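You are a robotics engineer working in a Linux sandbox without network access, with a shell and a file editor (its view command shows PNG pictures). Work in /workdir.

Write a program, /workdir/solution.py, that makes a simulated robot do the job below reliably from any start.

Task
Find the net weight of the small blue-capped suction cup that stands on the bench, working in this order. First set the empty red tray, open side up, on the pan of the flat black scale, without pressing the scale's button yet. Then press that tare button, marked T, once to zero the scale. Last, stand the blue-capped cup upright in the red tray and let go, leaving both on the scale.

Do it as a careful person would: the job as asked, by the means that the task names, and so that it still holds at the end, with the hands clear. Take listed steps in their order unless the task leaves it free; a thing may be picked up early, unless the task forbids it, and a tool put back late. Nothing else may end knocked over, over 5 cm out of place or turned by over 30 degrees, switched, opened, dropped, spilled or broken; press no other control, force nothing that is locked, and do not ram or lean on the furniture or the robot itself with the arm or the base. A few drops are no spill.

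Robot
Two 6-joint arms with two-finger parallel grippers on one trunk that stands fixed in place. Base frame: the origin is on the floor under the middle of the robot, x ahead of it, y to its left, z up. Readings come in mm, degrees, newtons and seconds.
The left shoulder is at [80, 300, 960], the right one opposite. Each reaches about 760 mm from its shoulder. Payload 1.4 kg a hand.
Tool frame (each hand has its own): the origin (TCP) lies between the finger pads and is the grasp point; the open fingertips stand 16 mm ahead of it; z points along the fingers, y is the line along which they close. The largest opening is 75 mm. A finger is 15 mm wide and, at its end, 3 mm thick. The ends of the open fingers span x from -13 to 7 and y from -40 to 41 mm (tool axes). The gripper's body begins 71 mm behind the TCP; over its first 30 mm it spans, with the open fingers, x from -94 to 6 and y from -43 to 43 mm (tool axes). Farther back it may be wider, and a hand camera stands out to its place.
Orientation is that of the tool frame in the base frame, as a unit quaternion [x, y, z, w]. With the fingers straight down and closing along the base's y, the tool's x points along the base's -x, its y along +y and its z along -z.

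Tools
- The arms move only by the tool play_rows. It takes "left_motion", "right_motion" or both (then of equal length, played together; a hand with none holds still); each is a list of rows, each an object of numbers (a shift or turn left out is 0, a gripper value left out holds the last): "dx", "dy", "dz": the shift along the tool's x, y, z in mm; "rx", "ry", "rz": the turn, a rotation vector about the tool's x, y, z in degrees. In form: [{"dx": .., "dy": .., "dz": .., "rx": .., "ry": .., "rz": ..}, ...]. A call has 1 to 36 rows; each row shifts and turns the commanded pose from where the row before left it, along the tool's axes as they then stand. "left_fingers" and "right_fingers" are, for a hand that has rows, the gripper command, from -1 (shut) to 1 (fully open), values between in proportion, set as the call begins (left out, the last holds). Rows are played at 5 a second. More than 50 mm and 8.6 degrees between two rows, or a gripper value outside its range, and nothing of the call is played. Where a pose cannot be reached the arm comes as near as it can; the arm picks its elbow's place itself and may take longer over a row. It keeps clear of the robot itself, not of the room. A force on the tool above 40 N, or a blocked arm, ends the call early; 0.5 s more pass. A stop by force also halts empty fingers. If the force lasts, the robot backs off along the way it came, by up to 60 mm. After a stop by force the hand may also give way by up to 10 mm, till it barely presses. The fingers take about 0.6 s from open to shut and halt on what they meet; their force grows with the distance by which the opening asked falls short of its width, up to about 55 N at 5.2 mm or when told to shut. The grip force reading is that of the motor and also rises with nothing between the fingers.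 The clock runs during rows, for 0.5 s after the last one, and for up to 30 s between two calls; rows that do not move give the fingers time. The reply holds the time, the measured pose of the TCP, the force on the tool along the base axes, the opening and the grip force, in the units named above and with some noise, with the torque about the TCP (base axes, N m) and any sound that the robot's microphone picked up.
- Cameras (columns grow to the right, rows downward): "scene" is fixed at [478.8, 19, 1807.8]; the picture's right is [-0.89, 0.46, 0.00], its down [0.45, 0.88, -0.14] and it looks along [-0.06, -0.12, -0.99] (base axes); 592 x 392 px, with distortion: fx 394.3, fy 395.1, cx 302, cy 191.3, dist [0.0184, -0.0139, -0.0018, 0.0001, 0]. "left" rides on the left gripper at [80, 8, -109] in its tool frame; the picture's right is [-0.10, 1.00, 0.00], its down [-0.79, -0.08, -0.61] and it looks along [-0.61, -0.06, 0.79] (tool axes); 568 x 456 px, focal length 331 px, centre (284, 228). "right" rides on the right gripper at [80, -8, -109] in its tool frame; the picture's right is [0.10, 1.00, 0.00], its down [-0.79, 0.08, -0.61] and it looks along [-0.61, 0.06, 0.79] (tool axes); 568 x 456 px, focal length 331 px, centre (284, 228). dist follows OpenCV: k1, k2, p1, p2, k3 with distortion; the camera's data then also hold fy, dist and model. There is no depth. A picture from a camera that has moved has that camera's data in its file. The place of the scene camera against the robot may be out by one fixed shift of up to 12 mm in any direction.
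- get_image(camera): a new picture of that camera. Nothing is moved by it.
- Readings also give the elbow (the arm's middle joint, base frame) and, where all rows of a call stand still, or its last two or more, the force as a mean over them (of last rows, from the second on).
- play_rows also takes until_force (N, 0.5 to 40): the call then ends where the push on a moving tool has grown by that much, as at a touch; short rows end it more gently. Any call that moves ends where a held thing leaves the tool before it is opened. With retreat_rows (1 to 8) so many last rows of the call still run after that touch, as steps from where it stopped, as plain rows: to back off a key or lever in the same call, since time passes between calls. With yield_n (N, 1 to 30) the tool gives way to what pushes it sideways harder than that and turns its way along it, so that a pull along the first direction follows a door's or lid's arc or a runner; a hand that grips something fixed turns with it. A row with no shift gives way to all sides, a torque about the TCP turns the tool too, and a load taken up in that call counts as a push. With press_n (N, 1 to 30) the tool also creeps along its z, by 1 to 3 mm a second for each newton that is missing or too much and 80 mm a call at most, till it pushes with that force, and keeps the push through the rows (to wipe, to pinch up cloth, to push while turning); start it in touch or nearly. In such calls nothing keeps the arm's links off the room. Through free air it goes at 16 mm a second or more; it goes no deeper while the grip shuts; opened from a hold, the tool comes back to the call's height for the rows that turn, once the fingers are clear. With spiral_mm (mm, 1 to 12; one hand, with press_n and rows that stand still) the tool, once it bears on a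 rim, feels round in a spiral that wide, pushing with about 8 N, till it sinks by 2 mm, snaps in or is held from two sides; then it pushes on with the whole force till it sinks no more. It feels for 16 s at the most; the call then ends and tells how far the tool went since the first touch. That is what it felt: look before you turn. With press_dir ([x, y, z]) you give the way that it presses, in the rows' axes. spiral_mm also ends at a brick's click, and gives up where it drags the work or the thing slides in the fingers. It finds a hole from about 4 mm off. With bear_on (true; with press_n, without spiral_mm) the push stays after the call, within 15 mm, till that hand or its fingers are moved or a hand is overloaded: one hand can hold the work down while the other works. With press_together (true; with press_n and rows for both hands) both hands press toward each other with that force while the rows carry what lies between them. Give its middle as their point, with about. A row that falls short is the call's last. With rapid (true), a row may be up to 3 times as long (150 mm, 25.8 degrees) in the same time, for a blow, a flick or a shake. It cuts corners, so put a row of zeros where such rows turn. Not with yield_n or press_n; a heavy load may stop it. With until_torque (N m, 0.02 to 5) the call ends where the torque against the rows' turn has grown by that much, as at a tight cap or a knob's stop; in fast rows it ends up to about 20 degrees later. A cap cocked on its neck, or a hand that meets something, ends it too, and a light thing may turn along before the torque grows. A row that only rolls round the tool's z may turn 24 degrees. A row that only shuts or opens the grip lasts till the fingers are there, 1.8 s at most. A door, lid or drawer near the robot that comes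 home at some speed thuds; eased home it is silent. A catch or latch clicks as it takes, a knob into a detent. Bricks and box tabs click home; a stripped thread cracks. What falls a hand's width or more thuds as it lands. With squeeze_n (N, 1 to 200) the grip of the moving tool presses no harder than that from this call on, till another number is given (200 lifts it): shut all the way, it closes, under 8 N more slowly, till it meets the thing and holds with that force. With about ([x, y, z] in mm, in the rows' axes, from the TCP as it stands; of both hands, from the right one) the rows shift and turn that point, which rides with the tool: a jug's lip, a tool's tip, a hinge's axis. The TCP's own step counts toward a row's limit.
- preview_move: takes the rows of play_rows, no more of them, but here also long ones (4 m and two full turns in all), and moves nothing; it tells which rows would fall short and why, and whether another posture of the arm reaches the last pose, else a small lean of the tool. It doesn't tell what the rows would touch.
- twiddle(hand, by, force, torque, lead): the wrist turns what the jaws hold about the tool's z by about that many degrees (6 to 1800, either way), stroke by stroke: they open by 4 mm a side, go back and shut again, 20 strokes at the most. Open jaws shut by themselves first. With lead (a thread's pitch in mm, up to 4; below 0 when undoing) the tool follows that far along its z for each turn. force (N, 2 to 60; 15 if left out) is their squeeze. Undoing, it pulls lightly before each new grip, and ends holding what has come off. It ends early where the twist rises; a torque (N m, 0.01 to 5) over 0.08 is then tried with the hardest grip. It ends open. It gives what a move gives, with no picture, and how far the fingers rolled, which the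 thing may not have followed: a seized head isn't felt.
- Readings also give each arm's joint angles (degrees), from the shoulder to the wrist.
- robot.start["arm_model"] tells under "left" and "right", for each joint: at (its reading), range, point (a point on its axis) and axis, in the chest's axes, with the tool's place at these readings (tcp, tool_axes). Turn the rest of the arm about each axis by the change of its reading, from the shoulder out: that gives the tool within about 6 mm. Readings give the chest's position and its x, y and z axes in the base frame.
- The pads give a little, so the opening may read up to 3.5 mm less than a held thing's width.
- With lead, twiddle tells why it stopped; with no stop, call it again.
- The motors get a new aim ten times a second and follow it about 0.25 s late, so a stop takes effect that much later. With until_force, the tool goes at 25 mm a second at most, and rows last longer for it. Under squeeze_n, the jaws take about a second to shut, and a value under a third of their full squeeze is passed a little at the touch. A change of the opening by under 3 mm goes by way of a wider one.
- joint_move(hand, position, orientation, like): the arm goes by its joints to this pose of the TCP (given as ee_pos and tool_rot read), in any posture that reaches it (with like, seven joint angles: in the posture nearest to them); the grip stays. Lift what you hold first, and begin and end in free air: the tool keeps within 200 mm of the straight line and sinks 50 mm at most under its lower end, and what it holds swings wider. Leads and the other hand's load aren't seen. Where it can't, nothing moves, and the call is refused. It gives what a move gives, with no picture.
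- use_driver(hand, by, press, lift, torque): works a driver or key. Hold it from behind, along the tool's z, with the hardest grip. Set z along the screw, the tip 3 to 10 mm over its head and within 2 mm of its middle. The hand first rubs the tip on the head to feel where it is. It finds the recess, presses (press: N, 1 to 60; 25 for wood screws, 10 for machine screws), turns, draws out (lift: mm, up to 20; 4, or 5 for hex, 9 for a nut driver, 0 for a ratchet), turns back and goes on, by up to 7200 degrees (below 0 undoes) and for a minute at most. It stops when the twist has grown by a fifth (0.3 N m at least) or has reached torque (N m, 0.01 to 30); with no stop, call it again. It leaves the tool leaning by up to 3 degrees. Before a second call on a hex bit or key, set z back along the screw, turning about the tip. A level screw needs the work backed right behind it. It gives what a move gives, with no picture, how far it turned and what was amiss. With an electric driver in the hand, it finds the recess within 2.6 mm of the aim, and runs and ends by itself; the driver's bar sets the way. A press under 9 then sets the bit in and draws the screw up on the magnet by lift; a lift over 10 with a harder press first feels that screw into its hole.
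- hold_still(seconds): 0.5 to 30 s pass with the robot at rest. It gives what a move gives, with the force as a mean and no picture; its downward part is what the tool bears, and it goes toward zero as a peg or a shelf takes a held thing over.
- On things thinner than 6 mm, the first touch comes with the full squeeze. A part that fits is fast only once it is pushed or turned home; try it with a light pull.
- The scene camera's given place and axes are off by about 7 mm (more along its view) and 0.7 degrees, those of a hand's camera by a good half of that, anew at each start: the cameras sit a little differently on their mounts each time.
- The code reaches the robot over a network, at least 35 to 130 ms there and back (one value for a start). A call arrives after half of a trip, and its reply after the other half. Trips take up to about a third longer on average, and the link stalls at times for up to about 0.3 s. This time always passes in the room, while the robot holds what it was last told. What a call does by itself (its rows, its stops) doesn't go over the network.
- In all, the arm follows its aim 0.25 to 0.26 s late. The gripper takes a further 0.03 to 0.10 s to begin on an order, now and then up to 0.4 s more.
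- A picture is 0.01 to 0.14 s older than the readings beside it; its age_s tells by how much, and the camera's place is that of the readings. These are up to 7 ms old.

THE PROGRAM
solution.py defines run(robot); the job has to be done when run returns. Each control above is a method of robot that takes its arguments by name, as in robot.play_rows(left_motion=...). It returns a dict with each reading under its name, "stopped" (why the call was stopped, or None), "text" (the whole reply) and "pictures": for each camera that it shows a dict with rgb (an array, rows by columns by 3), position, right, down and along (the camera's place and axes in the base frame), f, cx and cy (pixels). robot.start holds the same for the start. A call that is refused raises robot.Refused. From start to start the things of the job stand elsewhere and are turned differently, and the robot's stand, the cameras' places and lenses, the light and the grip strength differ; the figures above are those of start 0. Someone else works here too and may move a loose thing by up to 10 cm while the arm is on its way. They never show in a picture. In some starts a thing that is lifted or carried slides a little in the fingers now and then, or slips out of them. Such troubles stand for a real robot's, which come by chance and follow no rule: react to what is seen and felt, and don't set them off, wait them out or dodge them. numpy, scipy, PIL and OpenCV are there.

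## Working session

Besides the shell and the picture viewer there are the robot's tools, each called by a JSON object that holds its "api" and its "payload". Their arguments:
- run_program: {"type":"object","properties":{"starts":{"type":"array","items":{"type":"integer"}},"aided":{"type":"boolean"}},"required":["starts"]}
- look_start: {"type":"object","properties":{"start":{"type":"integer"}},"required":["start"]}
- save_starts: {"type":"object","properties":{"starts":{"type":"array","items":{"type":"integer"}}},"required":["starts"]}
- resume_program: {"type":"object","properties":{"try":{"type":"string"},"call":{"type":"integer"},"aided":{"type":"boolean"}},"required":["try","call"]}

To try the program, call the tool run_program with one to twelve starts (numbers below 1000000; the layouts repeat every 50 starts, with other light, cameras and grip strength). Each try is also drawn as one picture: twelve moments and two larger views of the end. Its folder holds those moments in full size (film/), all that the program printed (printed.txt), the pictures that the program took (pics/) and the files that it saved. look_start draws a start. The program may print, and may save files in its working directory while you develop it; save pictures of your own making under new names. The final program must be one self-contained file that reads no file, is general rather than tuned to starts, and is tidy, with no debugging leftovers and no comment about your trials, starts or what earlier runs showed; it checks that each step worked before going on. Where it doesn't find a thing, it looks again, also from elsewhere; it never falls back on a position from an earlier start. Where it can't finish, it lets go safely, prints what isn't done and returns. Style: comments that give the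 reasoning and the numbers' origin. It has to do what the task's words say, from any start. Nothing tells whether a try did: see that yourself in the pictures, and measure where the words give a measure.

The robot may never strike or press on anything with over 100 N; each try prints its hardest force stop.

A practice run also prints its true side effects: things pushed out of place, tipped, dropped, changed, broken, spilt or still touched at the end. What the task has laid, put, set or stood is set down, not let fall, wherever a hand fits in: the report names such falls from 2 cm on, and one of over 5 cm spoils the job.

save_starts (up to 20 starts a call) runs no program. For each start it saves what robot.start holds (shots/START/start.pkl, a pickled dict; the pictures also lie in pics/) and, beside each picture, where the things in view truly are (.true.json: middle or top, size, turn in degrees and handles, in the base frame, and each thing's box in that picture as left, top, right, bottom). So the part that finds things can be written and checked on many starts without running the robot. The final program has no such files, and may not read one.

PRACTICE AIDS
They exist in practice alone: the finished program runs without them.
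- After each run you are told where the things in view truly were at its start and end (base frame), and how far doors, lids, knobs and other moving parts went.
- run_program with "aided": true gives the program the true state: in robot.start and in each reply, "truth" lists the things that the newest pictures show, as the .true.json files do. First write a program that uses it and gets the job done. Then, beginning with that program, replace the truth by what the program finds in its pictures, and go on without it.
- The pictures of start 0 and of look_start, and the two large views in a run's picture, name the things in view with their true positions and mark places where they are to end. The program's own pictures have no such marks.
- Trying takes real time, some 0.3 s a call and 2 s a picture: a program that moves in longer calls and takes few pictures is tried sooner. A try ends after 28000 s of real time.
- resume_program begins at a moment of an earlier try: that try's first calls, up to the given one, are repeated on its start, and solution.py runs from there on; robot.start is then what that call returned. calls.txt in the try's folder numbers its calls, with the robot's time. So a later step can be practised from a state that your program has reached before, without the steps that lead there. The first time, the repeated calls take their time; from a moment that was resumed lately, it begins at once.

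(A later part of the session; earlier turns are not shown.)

```bash
cd /workdir; cat dev/p2_vision.py dev/p3_handcam.py
```

```text
# ---- Pictures ------------------------------------------------------------
class View:
    """A picture with its camera. `hidden` marks the pixels that tell nothing."""

    def __init__(self, picture):
        self.rgb = np.asarray(picture["rgb"], np.float32)
        self.position = np.array(picture["position"], float)
        self.axes = np.array([picture[k] for k in ("right", "down", "along")], float)
        self.focal = np.array([picture["f"], picture.get("fy", picture["f"])], float)
        self.centre = np.array([picture["cx"], picture["cy"]]) - 0.5
        self.dist = np.array(picture.get("dist", np.zeros(5)), float)
        self.hidden = np.ones(self.rgb.shape[:2], np.uint8)
        self.hidden[3:-3, 3:-3] = 0

    def depth(self, points):
        return (points - self.position) @ self.axes[2]

    def project(self, points):
        local = (np.asarray(points) - self.position) @ self.axes.T
        x, y = np.moveaxis(local[..., :2] / np.maximum(local[..., 2:], 1.0), -1, 0)
        k1, k2, p1, p2, k3 = self.dist
        r2 = np.minimum(x * x + y * y, 2.0)  # the lens model folds over far outside the picture
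        gain = 1 + r2 * (k1 + r2 * (k2 + r2 * k3))
        return np.stack([x * gain + 2 * p1 * x * y + p2 * (r2 + 2 * x * x),
                         y * gain + 2 * p2 * x * y + p1 * (r2 + 2 * y * y)], -1) * self.focal + self.centre

    def rays(self, pixels):
        seen = (np.asarray(pixels, float).reshape(-1, 1, 2) - self.centre) / self.focal
        ideal = cv2.undistortPoints(seen, np.eye(3), self.dist)[:, 0]
        return unit(np.c_[ideal, np.ones(len(ideal))] @ self.axes)

    def on_level(self, pixels, z):
        rays = self.rays(pixels)
        return self.position + rays * (z - self.position[2]) / np.minimum(rays[:, 2:], -1e-3)

    def outline(self, points):
        """Pixels round the convex hull of the points that lie ahead of the camera."""
        pixels = self.project(points[self.depth(points) > 12])
        if len(pixels) < 3:
            return np.array([[-9.0, -9.0], [-8.0, -9.0], [-8.0, -8.0]])
        return pixels[cv2.convexHull(pixels.astype(np.float32), returnPoints=False)[:, 0]]

    def silhouette(self, points):
        mask = np.zeros_like(self.hidden)
        return cv2.fillPoly(mask, [np.round(self.outline(points) * 8).astype(np.int32)], 1, shift=3)


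def sample(image, pixels, outside=0.0):
    """Values of an image at pixels (any shape, last axis column and row)."""
    grid = np.ascontiguousarray(pixels, np.float32)
    flat = grid.reshape(-1, grid.shape[-2], 2)
    values = cv2.remap(image.astype(np.float32), flat, None, cv2.INTER_LINEAR, borderValue=(outside,) * 3)
    return values.reshape(grid.shape[:-1] + image.shape[2:])


def blobs(mask, least):
    """The connected parts of a mask with at least so many pixels, largest first."""
    count, labels, stats, _ = cv2.connectedComponentsWithStats(mask.astype(np.uint8))
    order = sorted(range(1, count), key=lambda i: -stats[i, cv2.CC_STAT_AREA])
    return [(labels == i).astype(np.uint8) for i in order if stats[i, cv2.CC_STAT_AREA] >= least]


def contour(mask):
    return max(cv2.findContours(mask, cv2.RETR_EXTERNAL, cv2.CHAIN_APPROX_NONE)[0], key=len)[:, 0]


def centroid(mask):
    return np.argwhere(mask).mean(axis=0)[::-1]


def snap_to_edge(image, points, normals, span=3.0):
    """Slide points along their normals to where the image falls most steeply."""
    steps = np.arange(-span, span + 0.1, 0.5)
    fall = -np.diff(sample(image, points[:, None] + steps[:, None] * normals[:, None]), axis=1)
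    weight = np.maximum(fall - 0.5 * fall.max(axis=1, keepdims=True), 1e-6)
    return points + normals * (weight @ (steps[1:] - 0.25) / weight.sum(axis=1))[:, None]


def edge_points(view, mask, strength):
    """Up to 250 points of a blob's edge, to a fraction of a pixel, where nothing hides it."""
    points = contour(mask).astype(float)
    along = unit(np.roll(points, -3, 0) - np.roll(points, 3, 0) + 1e-6)
    normals = np.c_[-along[:, 1], along[:, 0]]
    # At a true edge the colour ends within a few pixels; into glare it fades slowly.
    sharp = sample(strength, points + 4 * normals) < np.minimum(0.55 * sample(strength, points - 2 * normals), 26)
    kept = np.flatnonzero(sharp & (sample(cv2.dilate(view.hidden, np.ones((5, 5))), points) == 0))
    kept = kept[::len(kept) // 250 + 1]
    return snap_to_edge(strength, points[kept], normals[kept]) if len(kept) else points[:0]


def red_parts(view):
    """Mask and strength of the tray's red.

    Wood is yellower. In the shade the red must be deep, to leave out its glow
    on the bench; in the light it may be pink with glare.
    """
    r, g, b = np.moveaxis(cv2.GaussianBlur(view.rgb, (0, 0), 0.7), -1, 0)
    least = np.interp(r, [0, 60, 140, 200, 255], [22, 36, 80, 62, 40])
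    return (r - g - np.abs(g - b) > least) & (view.hidden == 0), r - g


def blue_parts(view, depth=0.3):
    """Mask and strength of the cap's blue, at least so deep; the drawers' blue is greener and duller."""
    r, g, b = np.moveaxis(cv2.GaussianBlur(view.rgb, (0, 0), 0.7), -1, 0)
    return (b - r > depth * b + 12) & (b - g > 0.55 * depth * b + 5) & (view.hidden == 0), b - r


def outside_by(outline, pixels):
    """Distance of pixels from a convex outline, below 0 inside it."""
    along = unit(np.roll(outline, -1, 0) - outline + 1e-9)
    normals = np.c_[along[:, 1], -along[:, 0]]
    return (pixels @ normals.T - (outline * normals).sum(axis=1)).max(axis=1)


def fit_pose(misfit, guess, pivot, doubt):
    """The pose near `guess` that makes misfit(pose), in pixels, least; and that misfit.

    `doubt` tells how far the guess may be off in place, height, tilt (about
    the pivot) and heading. It settles what a partial view leaves open.
    """
    def pose_of(v):
        tilt = turn(v[3], v[4], 0)
        return Pose(pivot + tilt @ (guess.p + v[:3] - pivot), tilt @ guess.R @ turn(z=v[5]))

    spreads = np.repeat(doubt, [2, 1, 2, 1])
    v = np.zeros(6)
    # Gauss-Newton; misfits beyond `soft` pixels count less and less.
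    for soft in (60, 40, 30, 20, 15, 10, 7, 5, 3, 2, 1.5, 1, 1, 1, 1, 1):
        error = misfit(pose_of(v))
        slope = np.array([misfit(pose_of(v + step)) - error for step in np.eye(6) * 0.01]).T / 0.01
        # Edge points are good to half a pixel but share their errors: all count as 16.
        weight = min(1, 16 / len(error)) / max(0.5, soft / 4) ** 2 / (1 + (error / soft) ** 2)
        step = -np.linalg.solve(slope.T * weight @ slope + np.diag(1 / spreads ** 2 + 1e-4),
                                slope.T @ (weight * error) + v / spreads ** 2)
        v += step / max(1, np.abs(step / [40, 40, 40, 15, 15, 15]).max())
    return pose_of(v), misfit(pose_of(v))


def fit_outline(view, edge, shape, guess, pivot, doubt):
    """Fit a shape, given as a list of convex parts, to points of its outline."""
    def misfit(pose):
        return np.min([outside_by(view.outline(pose.at(part)), edge) for part in shape], axis=0)

    return fit_pose(misfit, guess, pivot, doubt)


def display_corners(view):
    """Each pale four-sided patch on a dark ground: its corners, in the picture's clockwise order."""
    green = cv2.GaussianBlur(view.rgb[..., 1], (0, 0), 0.7)
    found = []
    for level in range(70, 240, 20):
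        for blob in blobs(green > level, 200):
            edge = contour(blob)
            hull = cv2.convexHull(edge)
            quad = cv2.approxPolyDP(hull, 0.03 * cv2.arcLength(hull, True), True)[:, 0].astype(float)
            if len(quad) != 4 or view.hidden[edge[:, 1], edge[:, 0]].any() or blob.sum() < 0.55 * cv2.contourArea(hull):
                continue
            for _ in range(2):
                lines = []
                for a, b in zip(quad, np.roll(quad, -1, 0)):
                    normals = np.tile(unit(b - a)[::-1] * (1, -1), (20, 1))
                    points = snap_to_edge(green, a + np.linspace(0.12, 0.88, 20)[:, None] * (b - a), normals)
                    dx, dy, x, y = cv2.fitLine(points.astype(np.float32), cv2.DIST_HUBER, 0.3, 0.01, 0.01)[:, 0]
                    lines.append([dy, -dx, dx * y - dy * x])
                meet = np.cross(np.roll(lines, 1, 0), lines).astype(float)
                quad = meet[:, :2] / (meet[:, 2:] + 1e-9)
            if all(np.linalg.norm(quad.mean(axis=0) - other.mean(axis=0)) > 1 for other in found):
                found.append(quad)
    return found


class HandCamera:
    """A hand's camera, whose seat on its mount is found from the open fingertips."""

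    # The right camera as drawn, in tool axes; the left one is its mirror image.
    PLACE = np.array([80.1, -7.85, -108.8])
    AXES = np.array([[0.0976, 0.9952, 0.0], [-0.7871, 0.0772, -0.612], [-0.6091, 0.0597, 0.7909]])
    # The open fingertips' near corners: in tool axes, in that camera's picture,
    # and each finger's outline round that pixel.
    TIPS = np.array([[5.8, -38.6, 16.0], [5.3, 39.9, 16.0]])
    TIP_PIXELS = np.array([[195.0, 180.0], [374.0, 196.0]])
    TIP_OUTLINES = np.array([[(-55, 54.5), (-34.4, 38.4), (-2.5, 0.3), (3.9, 1.5), (4.6, 26), (0.5, 60)],
                             [(-10.6, 60), (-10.2, 20.6), (-3.5, 1), (2.7, 0.7), (33, 41.5), (50, 57.5)]])
    CLEAR_TIP = 0.7  # a finger before the pale bench scores over 1, clutter under 0.6

    def __init__(self, side):
        self.mirror = np.array([1, -1 if side == "left" else 1, 1])
        self.tip_pixels = self.TIP_PIXELS.copy()
        self.tip_scores = np.full(2, self.CLEAR_TIP)
        self.place = self.PLACE

    @property
    def seated(self):
        return self.tip_scores.min() > self.CLEAR_TIP

    def find_seat(self, view):
        """Keep the clearest sight of each open fingertip, and put the camera where it sees both so."""
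        grey = np.log(cv2.GaussianBlur(view.rgb.max(axis=2), (0, 0), 1) + 40)[:, ::self.mirror[1]]
        slopes = [cv2.Sobel(grey, cv2.CV_32F, 1, 0), cv2.Sobel(grey, cv2.CV_32F, 0, 1)]
        slopes = [s / np.sqrt(np.hypot(*slopes) + 0.1) for s in slopes]
        for i, (pixel, outline) in enumerate(zip(self.TIP_PIXELS, self.TIP_OUTLINES)):
            sides = []
            for a, b in zip(outline, outline[1:]):
                dx, dy = unit(b - a).astype(np.float32)
                outward = dy * slopes[0] - dx * slopes[1]
                sides.append(np.mean([cv2.getRectSubPix(outward, (71, 71), tuple(pixel + a + t * (b - a)))
                                      for t in np.linspace(0.05, 0.95, 10)], axis=0))
            score = (np.mean(sides, axis=0) + np.min(sides, axis=0)) / 2
            _, best, _, at = cv2.minMaxLoc(cv2.resize(score, None, fx=5, fy=5, interpolation=cv2.INTER_CUBIC))
            if best > self.tip_scores[i]:
                self.tip_scores[i], self.tip_pixels[i] = best, pixel + (np.array(at) - 2) / 5 - 35
        if self.seated:
            rays = unit(np.c_[(self.tip_pixels - view.centre) / view.focal, [1, 1]] @ self.AXES)
            across = [np.eye(3) - np.outer(ray, ray) for ray in rays]
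            self.place = np.linalg.solve(sum(across), sum(a @ tip for a, tip in zip(across, self.TIPS)))

    def view(self, picture, tool, opening):
        """The picture in the frame of the arm's readings, with the gripper masked out."""
        view = View(picture)
        if opening > 74.5:
            self.find_seat(view)
        view.position = tool.at(self.place * self.mirror)
        view.axes = (self.AXES * self.mirror * [[self.mirror[1]], [1], [1]]) @ tool.R.T
        half = opening / 2
        parts = [list(itertools.product((-94, 7), (-75, 75), (-56, -95)))]
        for s in (-1, 1):  # each finger is a wedge: z, forward edge and thickness at three heights
            parts.append([(x, s * (half + y), z) for z, front, thick in ((16, -6, 3), (-10, -26, 11), (-56, -60, 27))
                          for x in (front, 7) for y in (0, thick)])
        for part in parts:
            view.hidden |= cv2.dilate(view.silhouette(tool.at(part)), np.ones((7, 7)))
        return view
```

```bash
cd /workdir; cat dev/p4_scene.py dev/p5_close.py; cat brief.sh dev/ed.py dev/common.py dev/show.py dev/replay.py
```

```text
# ---- The scene camera ----------------------------------------------------
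class Scene(View):
    """The overhead picture, with a plan view of the part of the bench within reach."""

    CELL = 4.0
    ORIGIN = np.array([280.0, -760.0])
    CELLS = (175, 380)

    def __init__(self, picture, shift=0.0):
        super().__init__(picture)
        self.position += shift
        cells = self.ORIGIN + self.CELL * np.moveaxis(np.indices(self.CELLS), 0, -1)
        self.plan_pixels = self.project(np.dstack([cells, np.full(self.CELLS, BENCH_Z + SCALE_HEIGHT)]))
        self.plan_seen = sample(self.hidden, self.plan_pixels, 1) == 0
        # Most of what lies ahead is bare bench, so the median is its colour in this light.
        ahead = self.plan_seen & (cells[..., 0] > BENCH_EDGE_X + 30)
        bench = np.median(sample(self.rgb, self.plan_pixels)[ahead], axis=0)
        r, g, b = np.moveaxis(np.log((cv2.GaussianBlur(self.rgb, (0, 0), 0.7) + 5) / (bench + 5)), -1, 0)
        # 1 on the pale green of bench and display; 0 on what is dark, or grey with glare.
        self.paleness = np.clip(1.15 + np.minimum(g, 0) + 14 * np.minimum(g - (r + b) / 2, 0), 0, 1)
        self.rgb = self.rgb * (bench[1] * np.float32([0.94, 1, 0.98]) / bench)  # takes out the colour cast
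        self.red, self.redness = red_parts(self)
        self.bare = (np.abs(g) < 0.42) & (np.abs(g - r) < 0.09) & (np.abs(g - b) < 0.12)

    def scale(self):
        """The scale's frame: a dark slab of its size on the bench, with a pale display at one end."""
        body = np.vstack([rounded_ring(SCALE_HALF - inset, 15, 0) for inset in (5, 42, 65)])
        border = rounded_ring(SCALE_HALF + 12, 30, 0)
        display = DISPLAY_MIDDLE + xyz(*grid([-7, 0, 7], [-25, -20, 20, 25]))
        beside_display = DISPLAY_MIDDLE + xyz(*grid([-10, 0, 10], [-72, -39, 39, 50, 61, 72]))
        pale, not_dark = (np.where(self.plan_seen, sample(image, self.plan_pixels), 0.5).astype(np.float32)
                          for image in (self.paleness, np.maximum(self.paleness, self.red)))
        best = (0.0, None)
        for yaw in range(-180, 180, 4):
            match = 0
            # The tray may cover body and border, but not the display's end.
            for plan, parts in ((pale, ((body, -1.3), (display, 1))), (not_dark, ((beside_display, -0.7), (border, 1)))):
                kernel = np.zeros((81, 81), np.float32)
                for points, weight in parts:
                    cells = np.round(points @ turn(z=yaw).T / self.CELL).astype(int) + 40
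                    np.add.at(kernel, (cells[:, 0], cells[:, 1]), weight / len(points))
                match += cv2.filter2D(plan, -1, kernel, borderType=cv2.BORDER_REPLICATE)
            _, score, _, at = cv2.minMaxLoc(match)
            if score > best[0]:
                place = self.ORIGIN + self.CELL * np.array(at[::-1])
                best = (score, Pose([*place, BENCH_Z + SCALE_HEIGHT], turn(z=yaw)))
        score, pose = best
        self.score = score #DEV
        if score < 1.1:  # 2 is a perfect match; without a display a dark slab gets 1 at most
            return None
        slab = [rounded_ring(SCALE_HALF - inset, 20, z) for inset, z in ((0, -1), (3, -15))]
        covered = self.hidden | cv2.dilate(self.red.astype(np.uint8), np.ones((9, 9)))
        for span in (4, 2.5):
            pixels = self.project(pose.at(slab[0]))
            outward = unit(self.project(pose.at(slab[0] + np.cross(np.gradient(slab[0], axis=0), UP))) - pixels)
            edge = snap_to_edge(-self.rgb[..., 1], pixels, outward, span)[sample(covered, pixels, 1) == 0]
            pose, _ = fit_outline(self, edge, [np.vstack(slab)], pose, pose.p, (20, 0.01, 0.01, 10))
        return pose.levelled(BENCH_Z + SCALE_HEIGHT)

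    def area(self, blob, z):
        """A blob's size in mm^2 if it lies at height z."""
        return blob.sum() * (self.depth(self.on_level(centroid(blob), z))[0] / self.focal[0]) ** 2

    def tray(self, scale):
        """The tray's frame, be it on the bench, on the scale or leaning on its edge."""
        pieces = blobs(self.red, 150)
        if not pieces or self.area(pieces[0], BENCH_Z) < 10000:  # a third of the tray, more than a card has
            return None
        edge = edge_points(self, pieces[0], self.redness).astype(np.float32)
        edge = edge[outside_by(cv2.convexHull(edge)[:, 0], edge) > -2]  # drop bites taken out by the cup
        middle, _, angle = cv2.minAreaRect(self.on_level(edge, BENCH_Z + TRAY_HEIGHT)[:, :2].astype(np.float32))
        guesses = [Pose([*middle, 0], turn(z=angle + extra)) for extra in (0, 90)]
        for _ in range(2):
            fits = [fit_outline(self, edge, TRAY_SHAPE, at_rest(g, scale), g.p, (200, 0.01, 0.001, 90)) for g in guesses]
            pose, misfit = max(fits, key=lambda fit: np.mean(np.abs(fit[1]) < 1.5))
            guesses = [pose]
        return at_rest(pose, scale) if np.mean(np.abs(misfit) < 2.5) > 0.6 else None

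    def held_tray(self, guess):
        """The frame of the tray near `guess` while an arm hides much of it, or None."""
        near = cv2.dilate(self.silhouette(guess.at(TRAY_RIM)), np.ones((21, 21)))
        pieces = [piece for piece in blobs(self.red, 60) if (piece & near).any()]
        edge = np.vstack([np.zeros((0, 2)), *(edge_points(self, piece, self.redness) for piece in pieces)])
        edge = edge[np.abs(outside_by(self.outline(guess.at(TRAY_RIM)), edge)) < 10]
        if len(edge) < 60:
            return None
        edge = edge[outside_by(cv2.convexHull(edge.astype(np.float32))[:, 0], edge) > -1.5]
        pose, misfit = fit_outline(self, edge, TRAY_SHAPE, guess, guess.p, (10, 0.01, 0.001, 4))
        return pose if np.mean(np.abs(misfit) < 1.5) > 0.75 else None

    def cups(self):
        """Places of the blue caps of the cup's size within reach, if they stand on the bench."""
        places = []
        blue, _ = blue_parts(self, 0.18)  # so small a ring is paled by the white stud and skirt
        for blob in blobs(cv2.morphologyEx(blue.astype(np.uint8), cv2.MORPH_CLOSE, np.ones((3, 3))), 12):
            cap = cv2.fillPoly(blob, [cv2.convexHull(contour(blob))], 1)
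            place = self.on_level(centroid(cap), BENCH_Z + CAP_MIDDLE[2])[0] - CAP_MIDDLE
            # The control box's blue button has white all round it, not bench, tray or scale.
            ground = sample(self.bare | (self.paleness < 0.2), self.project(place + circle(32, 0))).mean()
            plump = cap.sum() > 1.5 * cv2.minEnclosingCircle(contour(cap))[1] ** 2
            sized = 250 < self.area(cap, BENCH_Z) < 1400  # 615 from straight above, 1000 from aslant
            if sized and plump and ground > 0.3 and BENCH_EDGE_X - 60 < place[0] < REACH_X:
                places.append(place)
        return places


def at_rest(tray, scale):
    """The tray's frame when it has sunk as low as bench and scale let it."""
    flat = tray.levelled(BENCH_Z)
    under = SCALE_HEIGHT * (box_distance(scale, SCALE_HALF - 20, flat.at(TRAY_UNDERSIDE)) < 18)
    height, ahead, aside = linprog([1, 0, 0], -np.c_[np.ones(len(under)), TRAY_UNDERSIDE[:, :2]], -under,
                                   bounds=(None, None)).x
    return flat @ Pose(xyz(z=height), turn(*np.degrees([aside, -ahead, 0])))


# ---- Close looks with a hand camera --------------------------------------
# How far a guess may be off in place, height, tilt and heading: at a first look,
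# and after a look from nearby.
WIDE_DOUBT, CLOSE_DOUBT = (200, 6, 3, 90), (8, 2.5, 1, 1)


def close_tray(view, guess, pivot, doubt):
    """The tray's frame from its red outline, or None."""
    mask, strength = red_parts(view)
    near = cv2.dilate(view.silhouette(guess.at(np.vstack(TRAY_SHAPE))), np.ones((41, 41)))
    pieces = [b for b in blobs(mask, 400) if (b & near).any()]
    if not pieces:
        return None
    edge = np.vstack([edge_points(view, piece, strength) for piece in pieces])
    hull = cv2.convexHull(np.vstack([contour(piece) for piece in pieces]))[:, 0]
    edge = edge[outside_by(hull, edge) > -12]  # glare eats bays into the mask
    if len(edge) < 60:
        return None
    pose, misfit = fit_outline(view, edge, TRAY_SHAPE, guess, pivot, doubt)
    return pose if np.mean(np.abs(misfit) < 2) > 0.65 else None


def close_cup(view, guess, pivot, doubt):
    """The cup's frame from the outline of its blue cap, or None."""
    mask, strength = blue_parts(view)
    cap = guess.at(CAP_MIDDLE)
    # The stud may cut the cap's picture in two; closing joins the halves.
    joined = cv2.morphologyEx(mask.astype(np.uint8), cv2.MORPH_CLOSE, np.ones((7, 7)))
    offers = [(view.on_level(centroid(b), cap[2])[0] - cap, b) for b in blobs(joined, 200)]
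    for shift, blob in sorted(offers, key=lambda offer: np.linalg.norm(offer[0]))[:3]:
        edge = edge_points(view, blob, strength)
        if len(edge) < 40 or np.linalg.norm(shift) > 160:
            continue
        edge = edge[outside_by(cv2.convexHull(edge.astype(np.float32))[:, 0], edge) > -1]  # not the stud's notch
        pose, misfit = fit_outline(view, edge, CAP_SHAPE, guess.shifted(shift * (doubt[0] > 50)), pivot, (*doubt[:3], 0.001))
        if np.mean(np.abs(misfit) < 1.2) > 0.75:
            return pose
    return None


def face_of_scale(view, scale, middle, half, pixel):
    """A patch of the scale's top as its user reads it, `pixel` mm to a pixel."""
    x, y = np.meshgrid(*(np.arange(h, -h - 1e-6, -pixel) for h in half), indexing="ij")
    return sample(view.rgb[..., 1], view.project(scale.at((middle + xyz(x, y)).reshape(-1, 3))).reshape(*x.shape, 2))


def close_scale(view, guess, pivot, doubt):
    """The scale's frame from the display's corners and the T on its button, or None."""
    letter = np.zeros((29, 29), np.float32)  # 8 mm wide, 9.5 mm high, at 0.5 mm a pixel
    letter[5:9, 6:23] = letter[5:24, 12:17] = 1
    letter = cv2.GaussianBlur(letter, (0, 0), 1)
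    expected = view.project(guess.at(DISPLAY_CORNERS))
    best = (1.5, None)
    for quad in display_corners(view):
        quad = min((np.roll(quad, k, 0) for k in range(4)), key=lambda q: np.std(q - expected, axis=0).sum())
        pose, misfit = fit_pose(lambda p: (view.project(p.at(DISPLAY_CORNERS)) - quad).ravel(), guess, pivot, doubt)
        if np.abs(misfit).max() > 2.5:
            continue
        patch = face_of_scale(view, pose, BUTTON, (13, 13), 0.5)
        _, match, _, (column, row) = cv2.minMaxLoc(cv2.matchTemplate(patch, letter, cv2.TM_CCOEFF_NORMED))
        if match < 0.55:
            continue
        marks = np.vstack([quad, view.project(pose.at(BUTTON + xyz(12 - row, 12 - column) * 0.5))])
        model = np.vstack([DISPLAY_CORNERS, BUTTON])
        pose, misfit = fit_pose(lambda p: (view.project(p.at(model)) - marks).ravel(), guess, pivot, doubt)
        if np.abs(misfit).max() < best[0]:
            best = (np.abs(misfit).max(), pose)
    return best[1]


def glyph(mask):
    """A character's shape, stretched to a common size and scaled for correlation."""
    x, y, w, h = cv2.boundingRect(mask)
    shape = cv2.GaussianBlur(cv2.resize(mask[y:y + h, x:x + w].astype(np.float32), (20, 30)), (0, 0), 1)
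    return unit((shape - shape.mean()).ravel() + 1e-9)


def read_display(view, scale):
    """The grams shown, or None. The display writes a whole number and a g."""
    face = face_of_scale(view, scale, DISPLAY_MIDDLE, DISPLAY_HALF - 1, 0.2)
    marks = blobs(face < (np.percentile(face, 3) + np.percentile(face, 70)) / 2, 120)
    # Slivers of the dark frame lie along the patch's edges.
    marks = sorted((m for m in marks if (np.abs(centroid(m) / face.shape[::-1] - 0.5) < (0.46, 0.3)).all()), key=cv2.boundingRect)
    digits = [cv2.putText(np.zeros((130, 110), np.uint8), str(d), (15, 105), cv2.FONT_HERSHEY_SIMPLEX, 4, 1, 13)
              for d in range(10)]
    one = np.array([(25, 38), (50, 20), (50, 105), (23, 105), (75, 105)])  # this display's 1 has a foot
    digits[1] = cv2.polylines(np.zeros_like(digits[1]), [one], False, 1, 13)
    text = "".join("-" if cv2.boundingRect(mark)[3] < 30 else str(np.argmax([glyph(d) @ glyph(mark) for d in digits]))
                   for mark in marks[:-1])
    return int(text) if text.removeprefix("-").isdigit() else None


#!/bin/bash
for r in "$@"; do for d in /workdir/runs/$(printf %03d $r)_*; do echo "== ${d##*/}"; f=$d/dev.txt; [ -f $f ] || f=$d/printed.txt
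grep -E "PLAN|Looking|!!|: None [0-9]|Done|done|END|Error|Traceback" $f | grep -v "\['heard: click'\] None" | sed 's/ TRUE.*//; s/; the commanded pose.*//; s/  */ /g' | cut -c1-150 | uniq -c | sed 's/^ *1 //'; done; done
def sub(f,a,b):
    s=open(f).read();assert s.count(a)==1,(f,a,s.count(a));open(f,'w').write(s.replace(a,b))
def between(f,a,b,new):
    s=open(f).read();i=s.index(a);j=s.index(b,i) if b else len(s);open(f,'w').write(s[:i]+new+s[j:])
import glob,pickle,json,time
for f in sorted(glob.glob('dev/p[0-9]_*.py')):exec(open(f).read())
from PIL import Image
np.set_printoptions(suppress=True,linewidth=200,precision=2)
def toolpose(rep,side):return Pose(rep[side+'_ee_pos'],Rotation.from_quat(rep[side+'_tool_rot']).as_matrix())
def start(s):return pickle.load(open(f'shots/{s}/start.pkl','rb'))
def truths(s):
    return [t for c in ['scene','left','right'] for t in json.load(open(f'shots/{s}/pics/000_{c}.true.json'))['things']]
def tpose(tr,name):
    n={'tray':'red hold tray','cup':'blue-capped suction cup','scale':'check scale'}[name]
    for t in tr:
        if t['name']==n and 'centre' in t:
            if name=='scale':return Pose([*t['centre'][:2],838],turn(z=t['yaw']+90))
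            return Pose([*t['centre'][:2],t['foot_top_z'][0]],turn(z=t['yaw']))
def probeviews(run,s):
    last=start(s);cams={k:HandCamera(k) for k in('left','right')}
    L=pickle.load(open(f'runs/{run}/log.pkl','rb'))
    for _ in range(2):
        out=[]
        for tag,c,rep in L:
            if 'time' in rep:last=rep
            if c in cams and c in rep['pictures']:
                T=toolpose(last,c);out.append((tag,c,cams[c].view(rep['pictures'][c],T,last[c+'_gripper_width']),T,rep['truth']))
    print({k:(c.place,c.tip_scores) for k,c in cams.items()})
    return out
def draw(v,polys=(),pts=(),k=1):
    im=cv2.resize(v.rgb.clip(0,255).astype(np.uint8),None,fx=k,fy=k,interpolation=cv2.INTER_CUBIC)
    cv2.drawContours(im,[c*k for c in cv2.findContours(1-v.hidden,cv2.RETR_LIST,cv2.CHAIN_APPROX_NONE)[0]],-1,(255,0,255),1)
    for p in polys:cv2.polylines(im,[np.round(((p+.5)*k-.5)*8).astype(np.int32)],True,(0,255,0),1,cv2.LINE_AA,3)
    for p in pts:cv2.circle(im,tuple(np.round((p+.5)*k-.5).astype(int)),1,(255,255,0),-1)
    return im
def tile(ims,out,cols=3):
    h=max(i.shape[0] for i in ims);w=max(i.shape[1] for i in ims)
    W=np.zeros((h*((len(ims)+cols-1)//cols),w*cols,3),np.uint8)
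    for i,im in enumerate(ims):W[i//cols*h:i//cols*h+im.shape[0],i%cols*w:i%cols*w+im.shape[1]]=im
    Image.fromarray(W).save(out)
def unplain(x,cls=View):
    if isinstance(x,tuple) and x and isinstance(x[0],str):
        if x[0]=='Pose':return Pose(x[1],x[2])
        if x[0]=='View':
            d=x[1];im=cv2.imdecode(d['png'],-1)
            v=cls(dict(rgb=im[...,:3],position=d['position'],right=d['axes'][0],down=d['axes'][1],along=d['axes'][2],f=d['focal'][0],fy=d['focal'][1],cx=d['centre'][0]+.5,cy=d['centre'][1]+.5,dist=d['dist']))
            v.hidden=im[...,3].copy();return v
    if isinstance(x,list):return [unplain(y,cls) for y in x]
    return x
def rundir(r):
    a=str(r).split('_');return f'runs/{int(a[0]):03d}_start'+(a[1] if len(a)>1 else '*')
def runs(args):
    out=[]
    for a in args:
        if '_' in a:out.append(a);continue
        for k in range(int(a.split('-')[0]),int(a.split('-')[-1])+1):out+=[f"{k}_{d.split('start')[1]}" for d in sorted(glob.glob(rundir(k)))]
    return out
def runlog(r,names=None):
    f=glob.glob(rundir(r)+'/log.pkl')
    if not f:return []
    return [(n,name,unplain(a,Scene if name in('survey','held_tray') else View),unplain(res),tr) for n,name,a,res,tr in pickle.load(open(f[0],'rb')) if names is None or name in names]
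exec(open('dev/common.py').read())
import sys
ims=[]
for spec in sys.argv[1:]:
    r,ns=spec.split(':');ns=list(map(int,ns.split(',')))
    for n,name,a,res,tr in runlog(r):
        if n in ns and name!='read_display':
            v=a[0];P=res if isinstance(res,Pose) else a[1] if len(a)>1 else None
            sh={'close_tray':TRAY_SHAPE,'held_tray':TRAY_SHAPE,'close_cup':CAP_SHAPE,'fallen_cup':CAP_SHAPE,'close_scale':[DISPLAY_CORNERS,BUTTON+circle(9,0)]}.get(name,[])
            im=draw(v,[v.outline(P.at(s)) for s in sh] if isinstance(P,Pose) else []);cv2.putText(im,f'{r}:{n} {name} {res is not None}',(5,15),0,.5,(255,255,0),1);ims.append(im)
tile(ims,'pics/a.png',min(3,len(ims)))
exec(open('dev/common.py').read())
import sys
quiet='-q' in sys.argv;args=[a for a in sys.argv[1:] if a!='-q']
names=args[0].split(',');tot=bad=0
for r in runs(args[1:]):
    for n,name,a,res,tr in runlog(r,names):
        new=globals()[name](*a);tot+=1;bad+=new is None
        f=lambda P:f'{P.p} y{P.yaw:.1f} t{P.tilt:.1f}' if isinstance(P,Pose) else str(P)
        same=(isinstance(new,Pose) and isinstance(res,Pose) and np.abs(new.p-res.p).max()<2.5) or (isinstance(new,int) and new==res)
        if not(quiet and same):print(r,n,name,'old',f(res),'new',f(new))
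print(tot,'looks',bad,'none')
```

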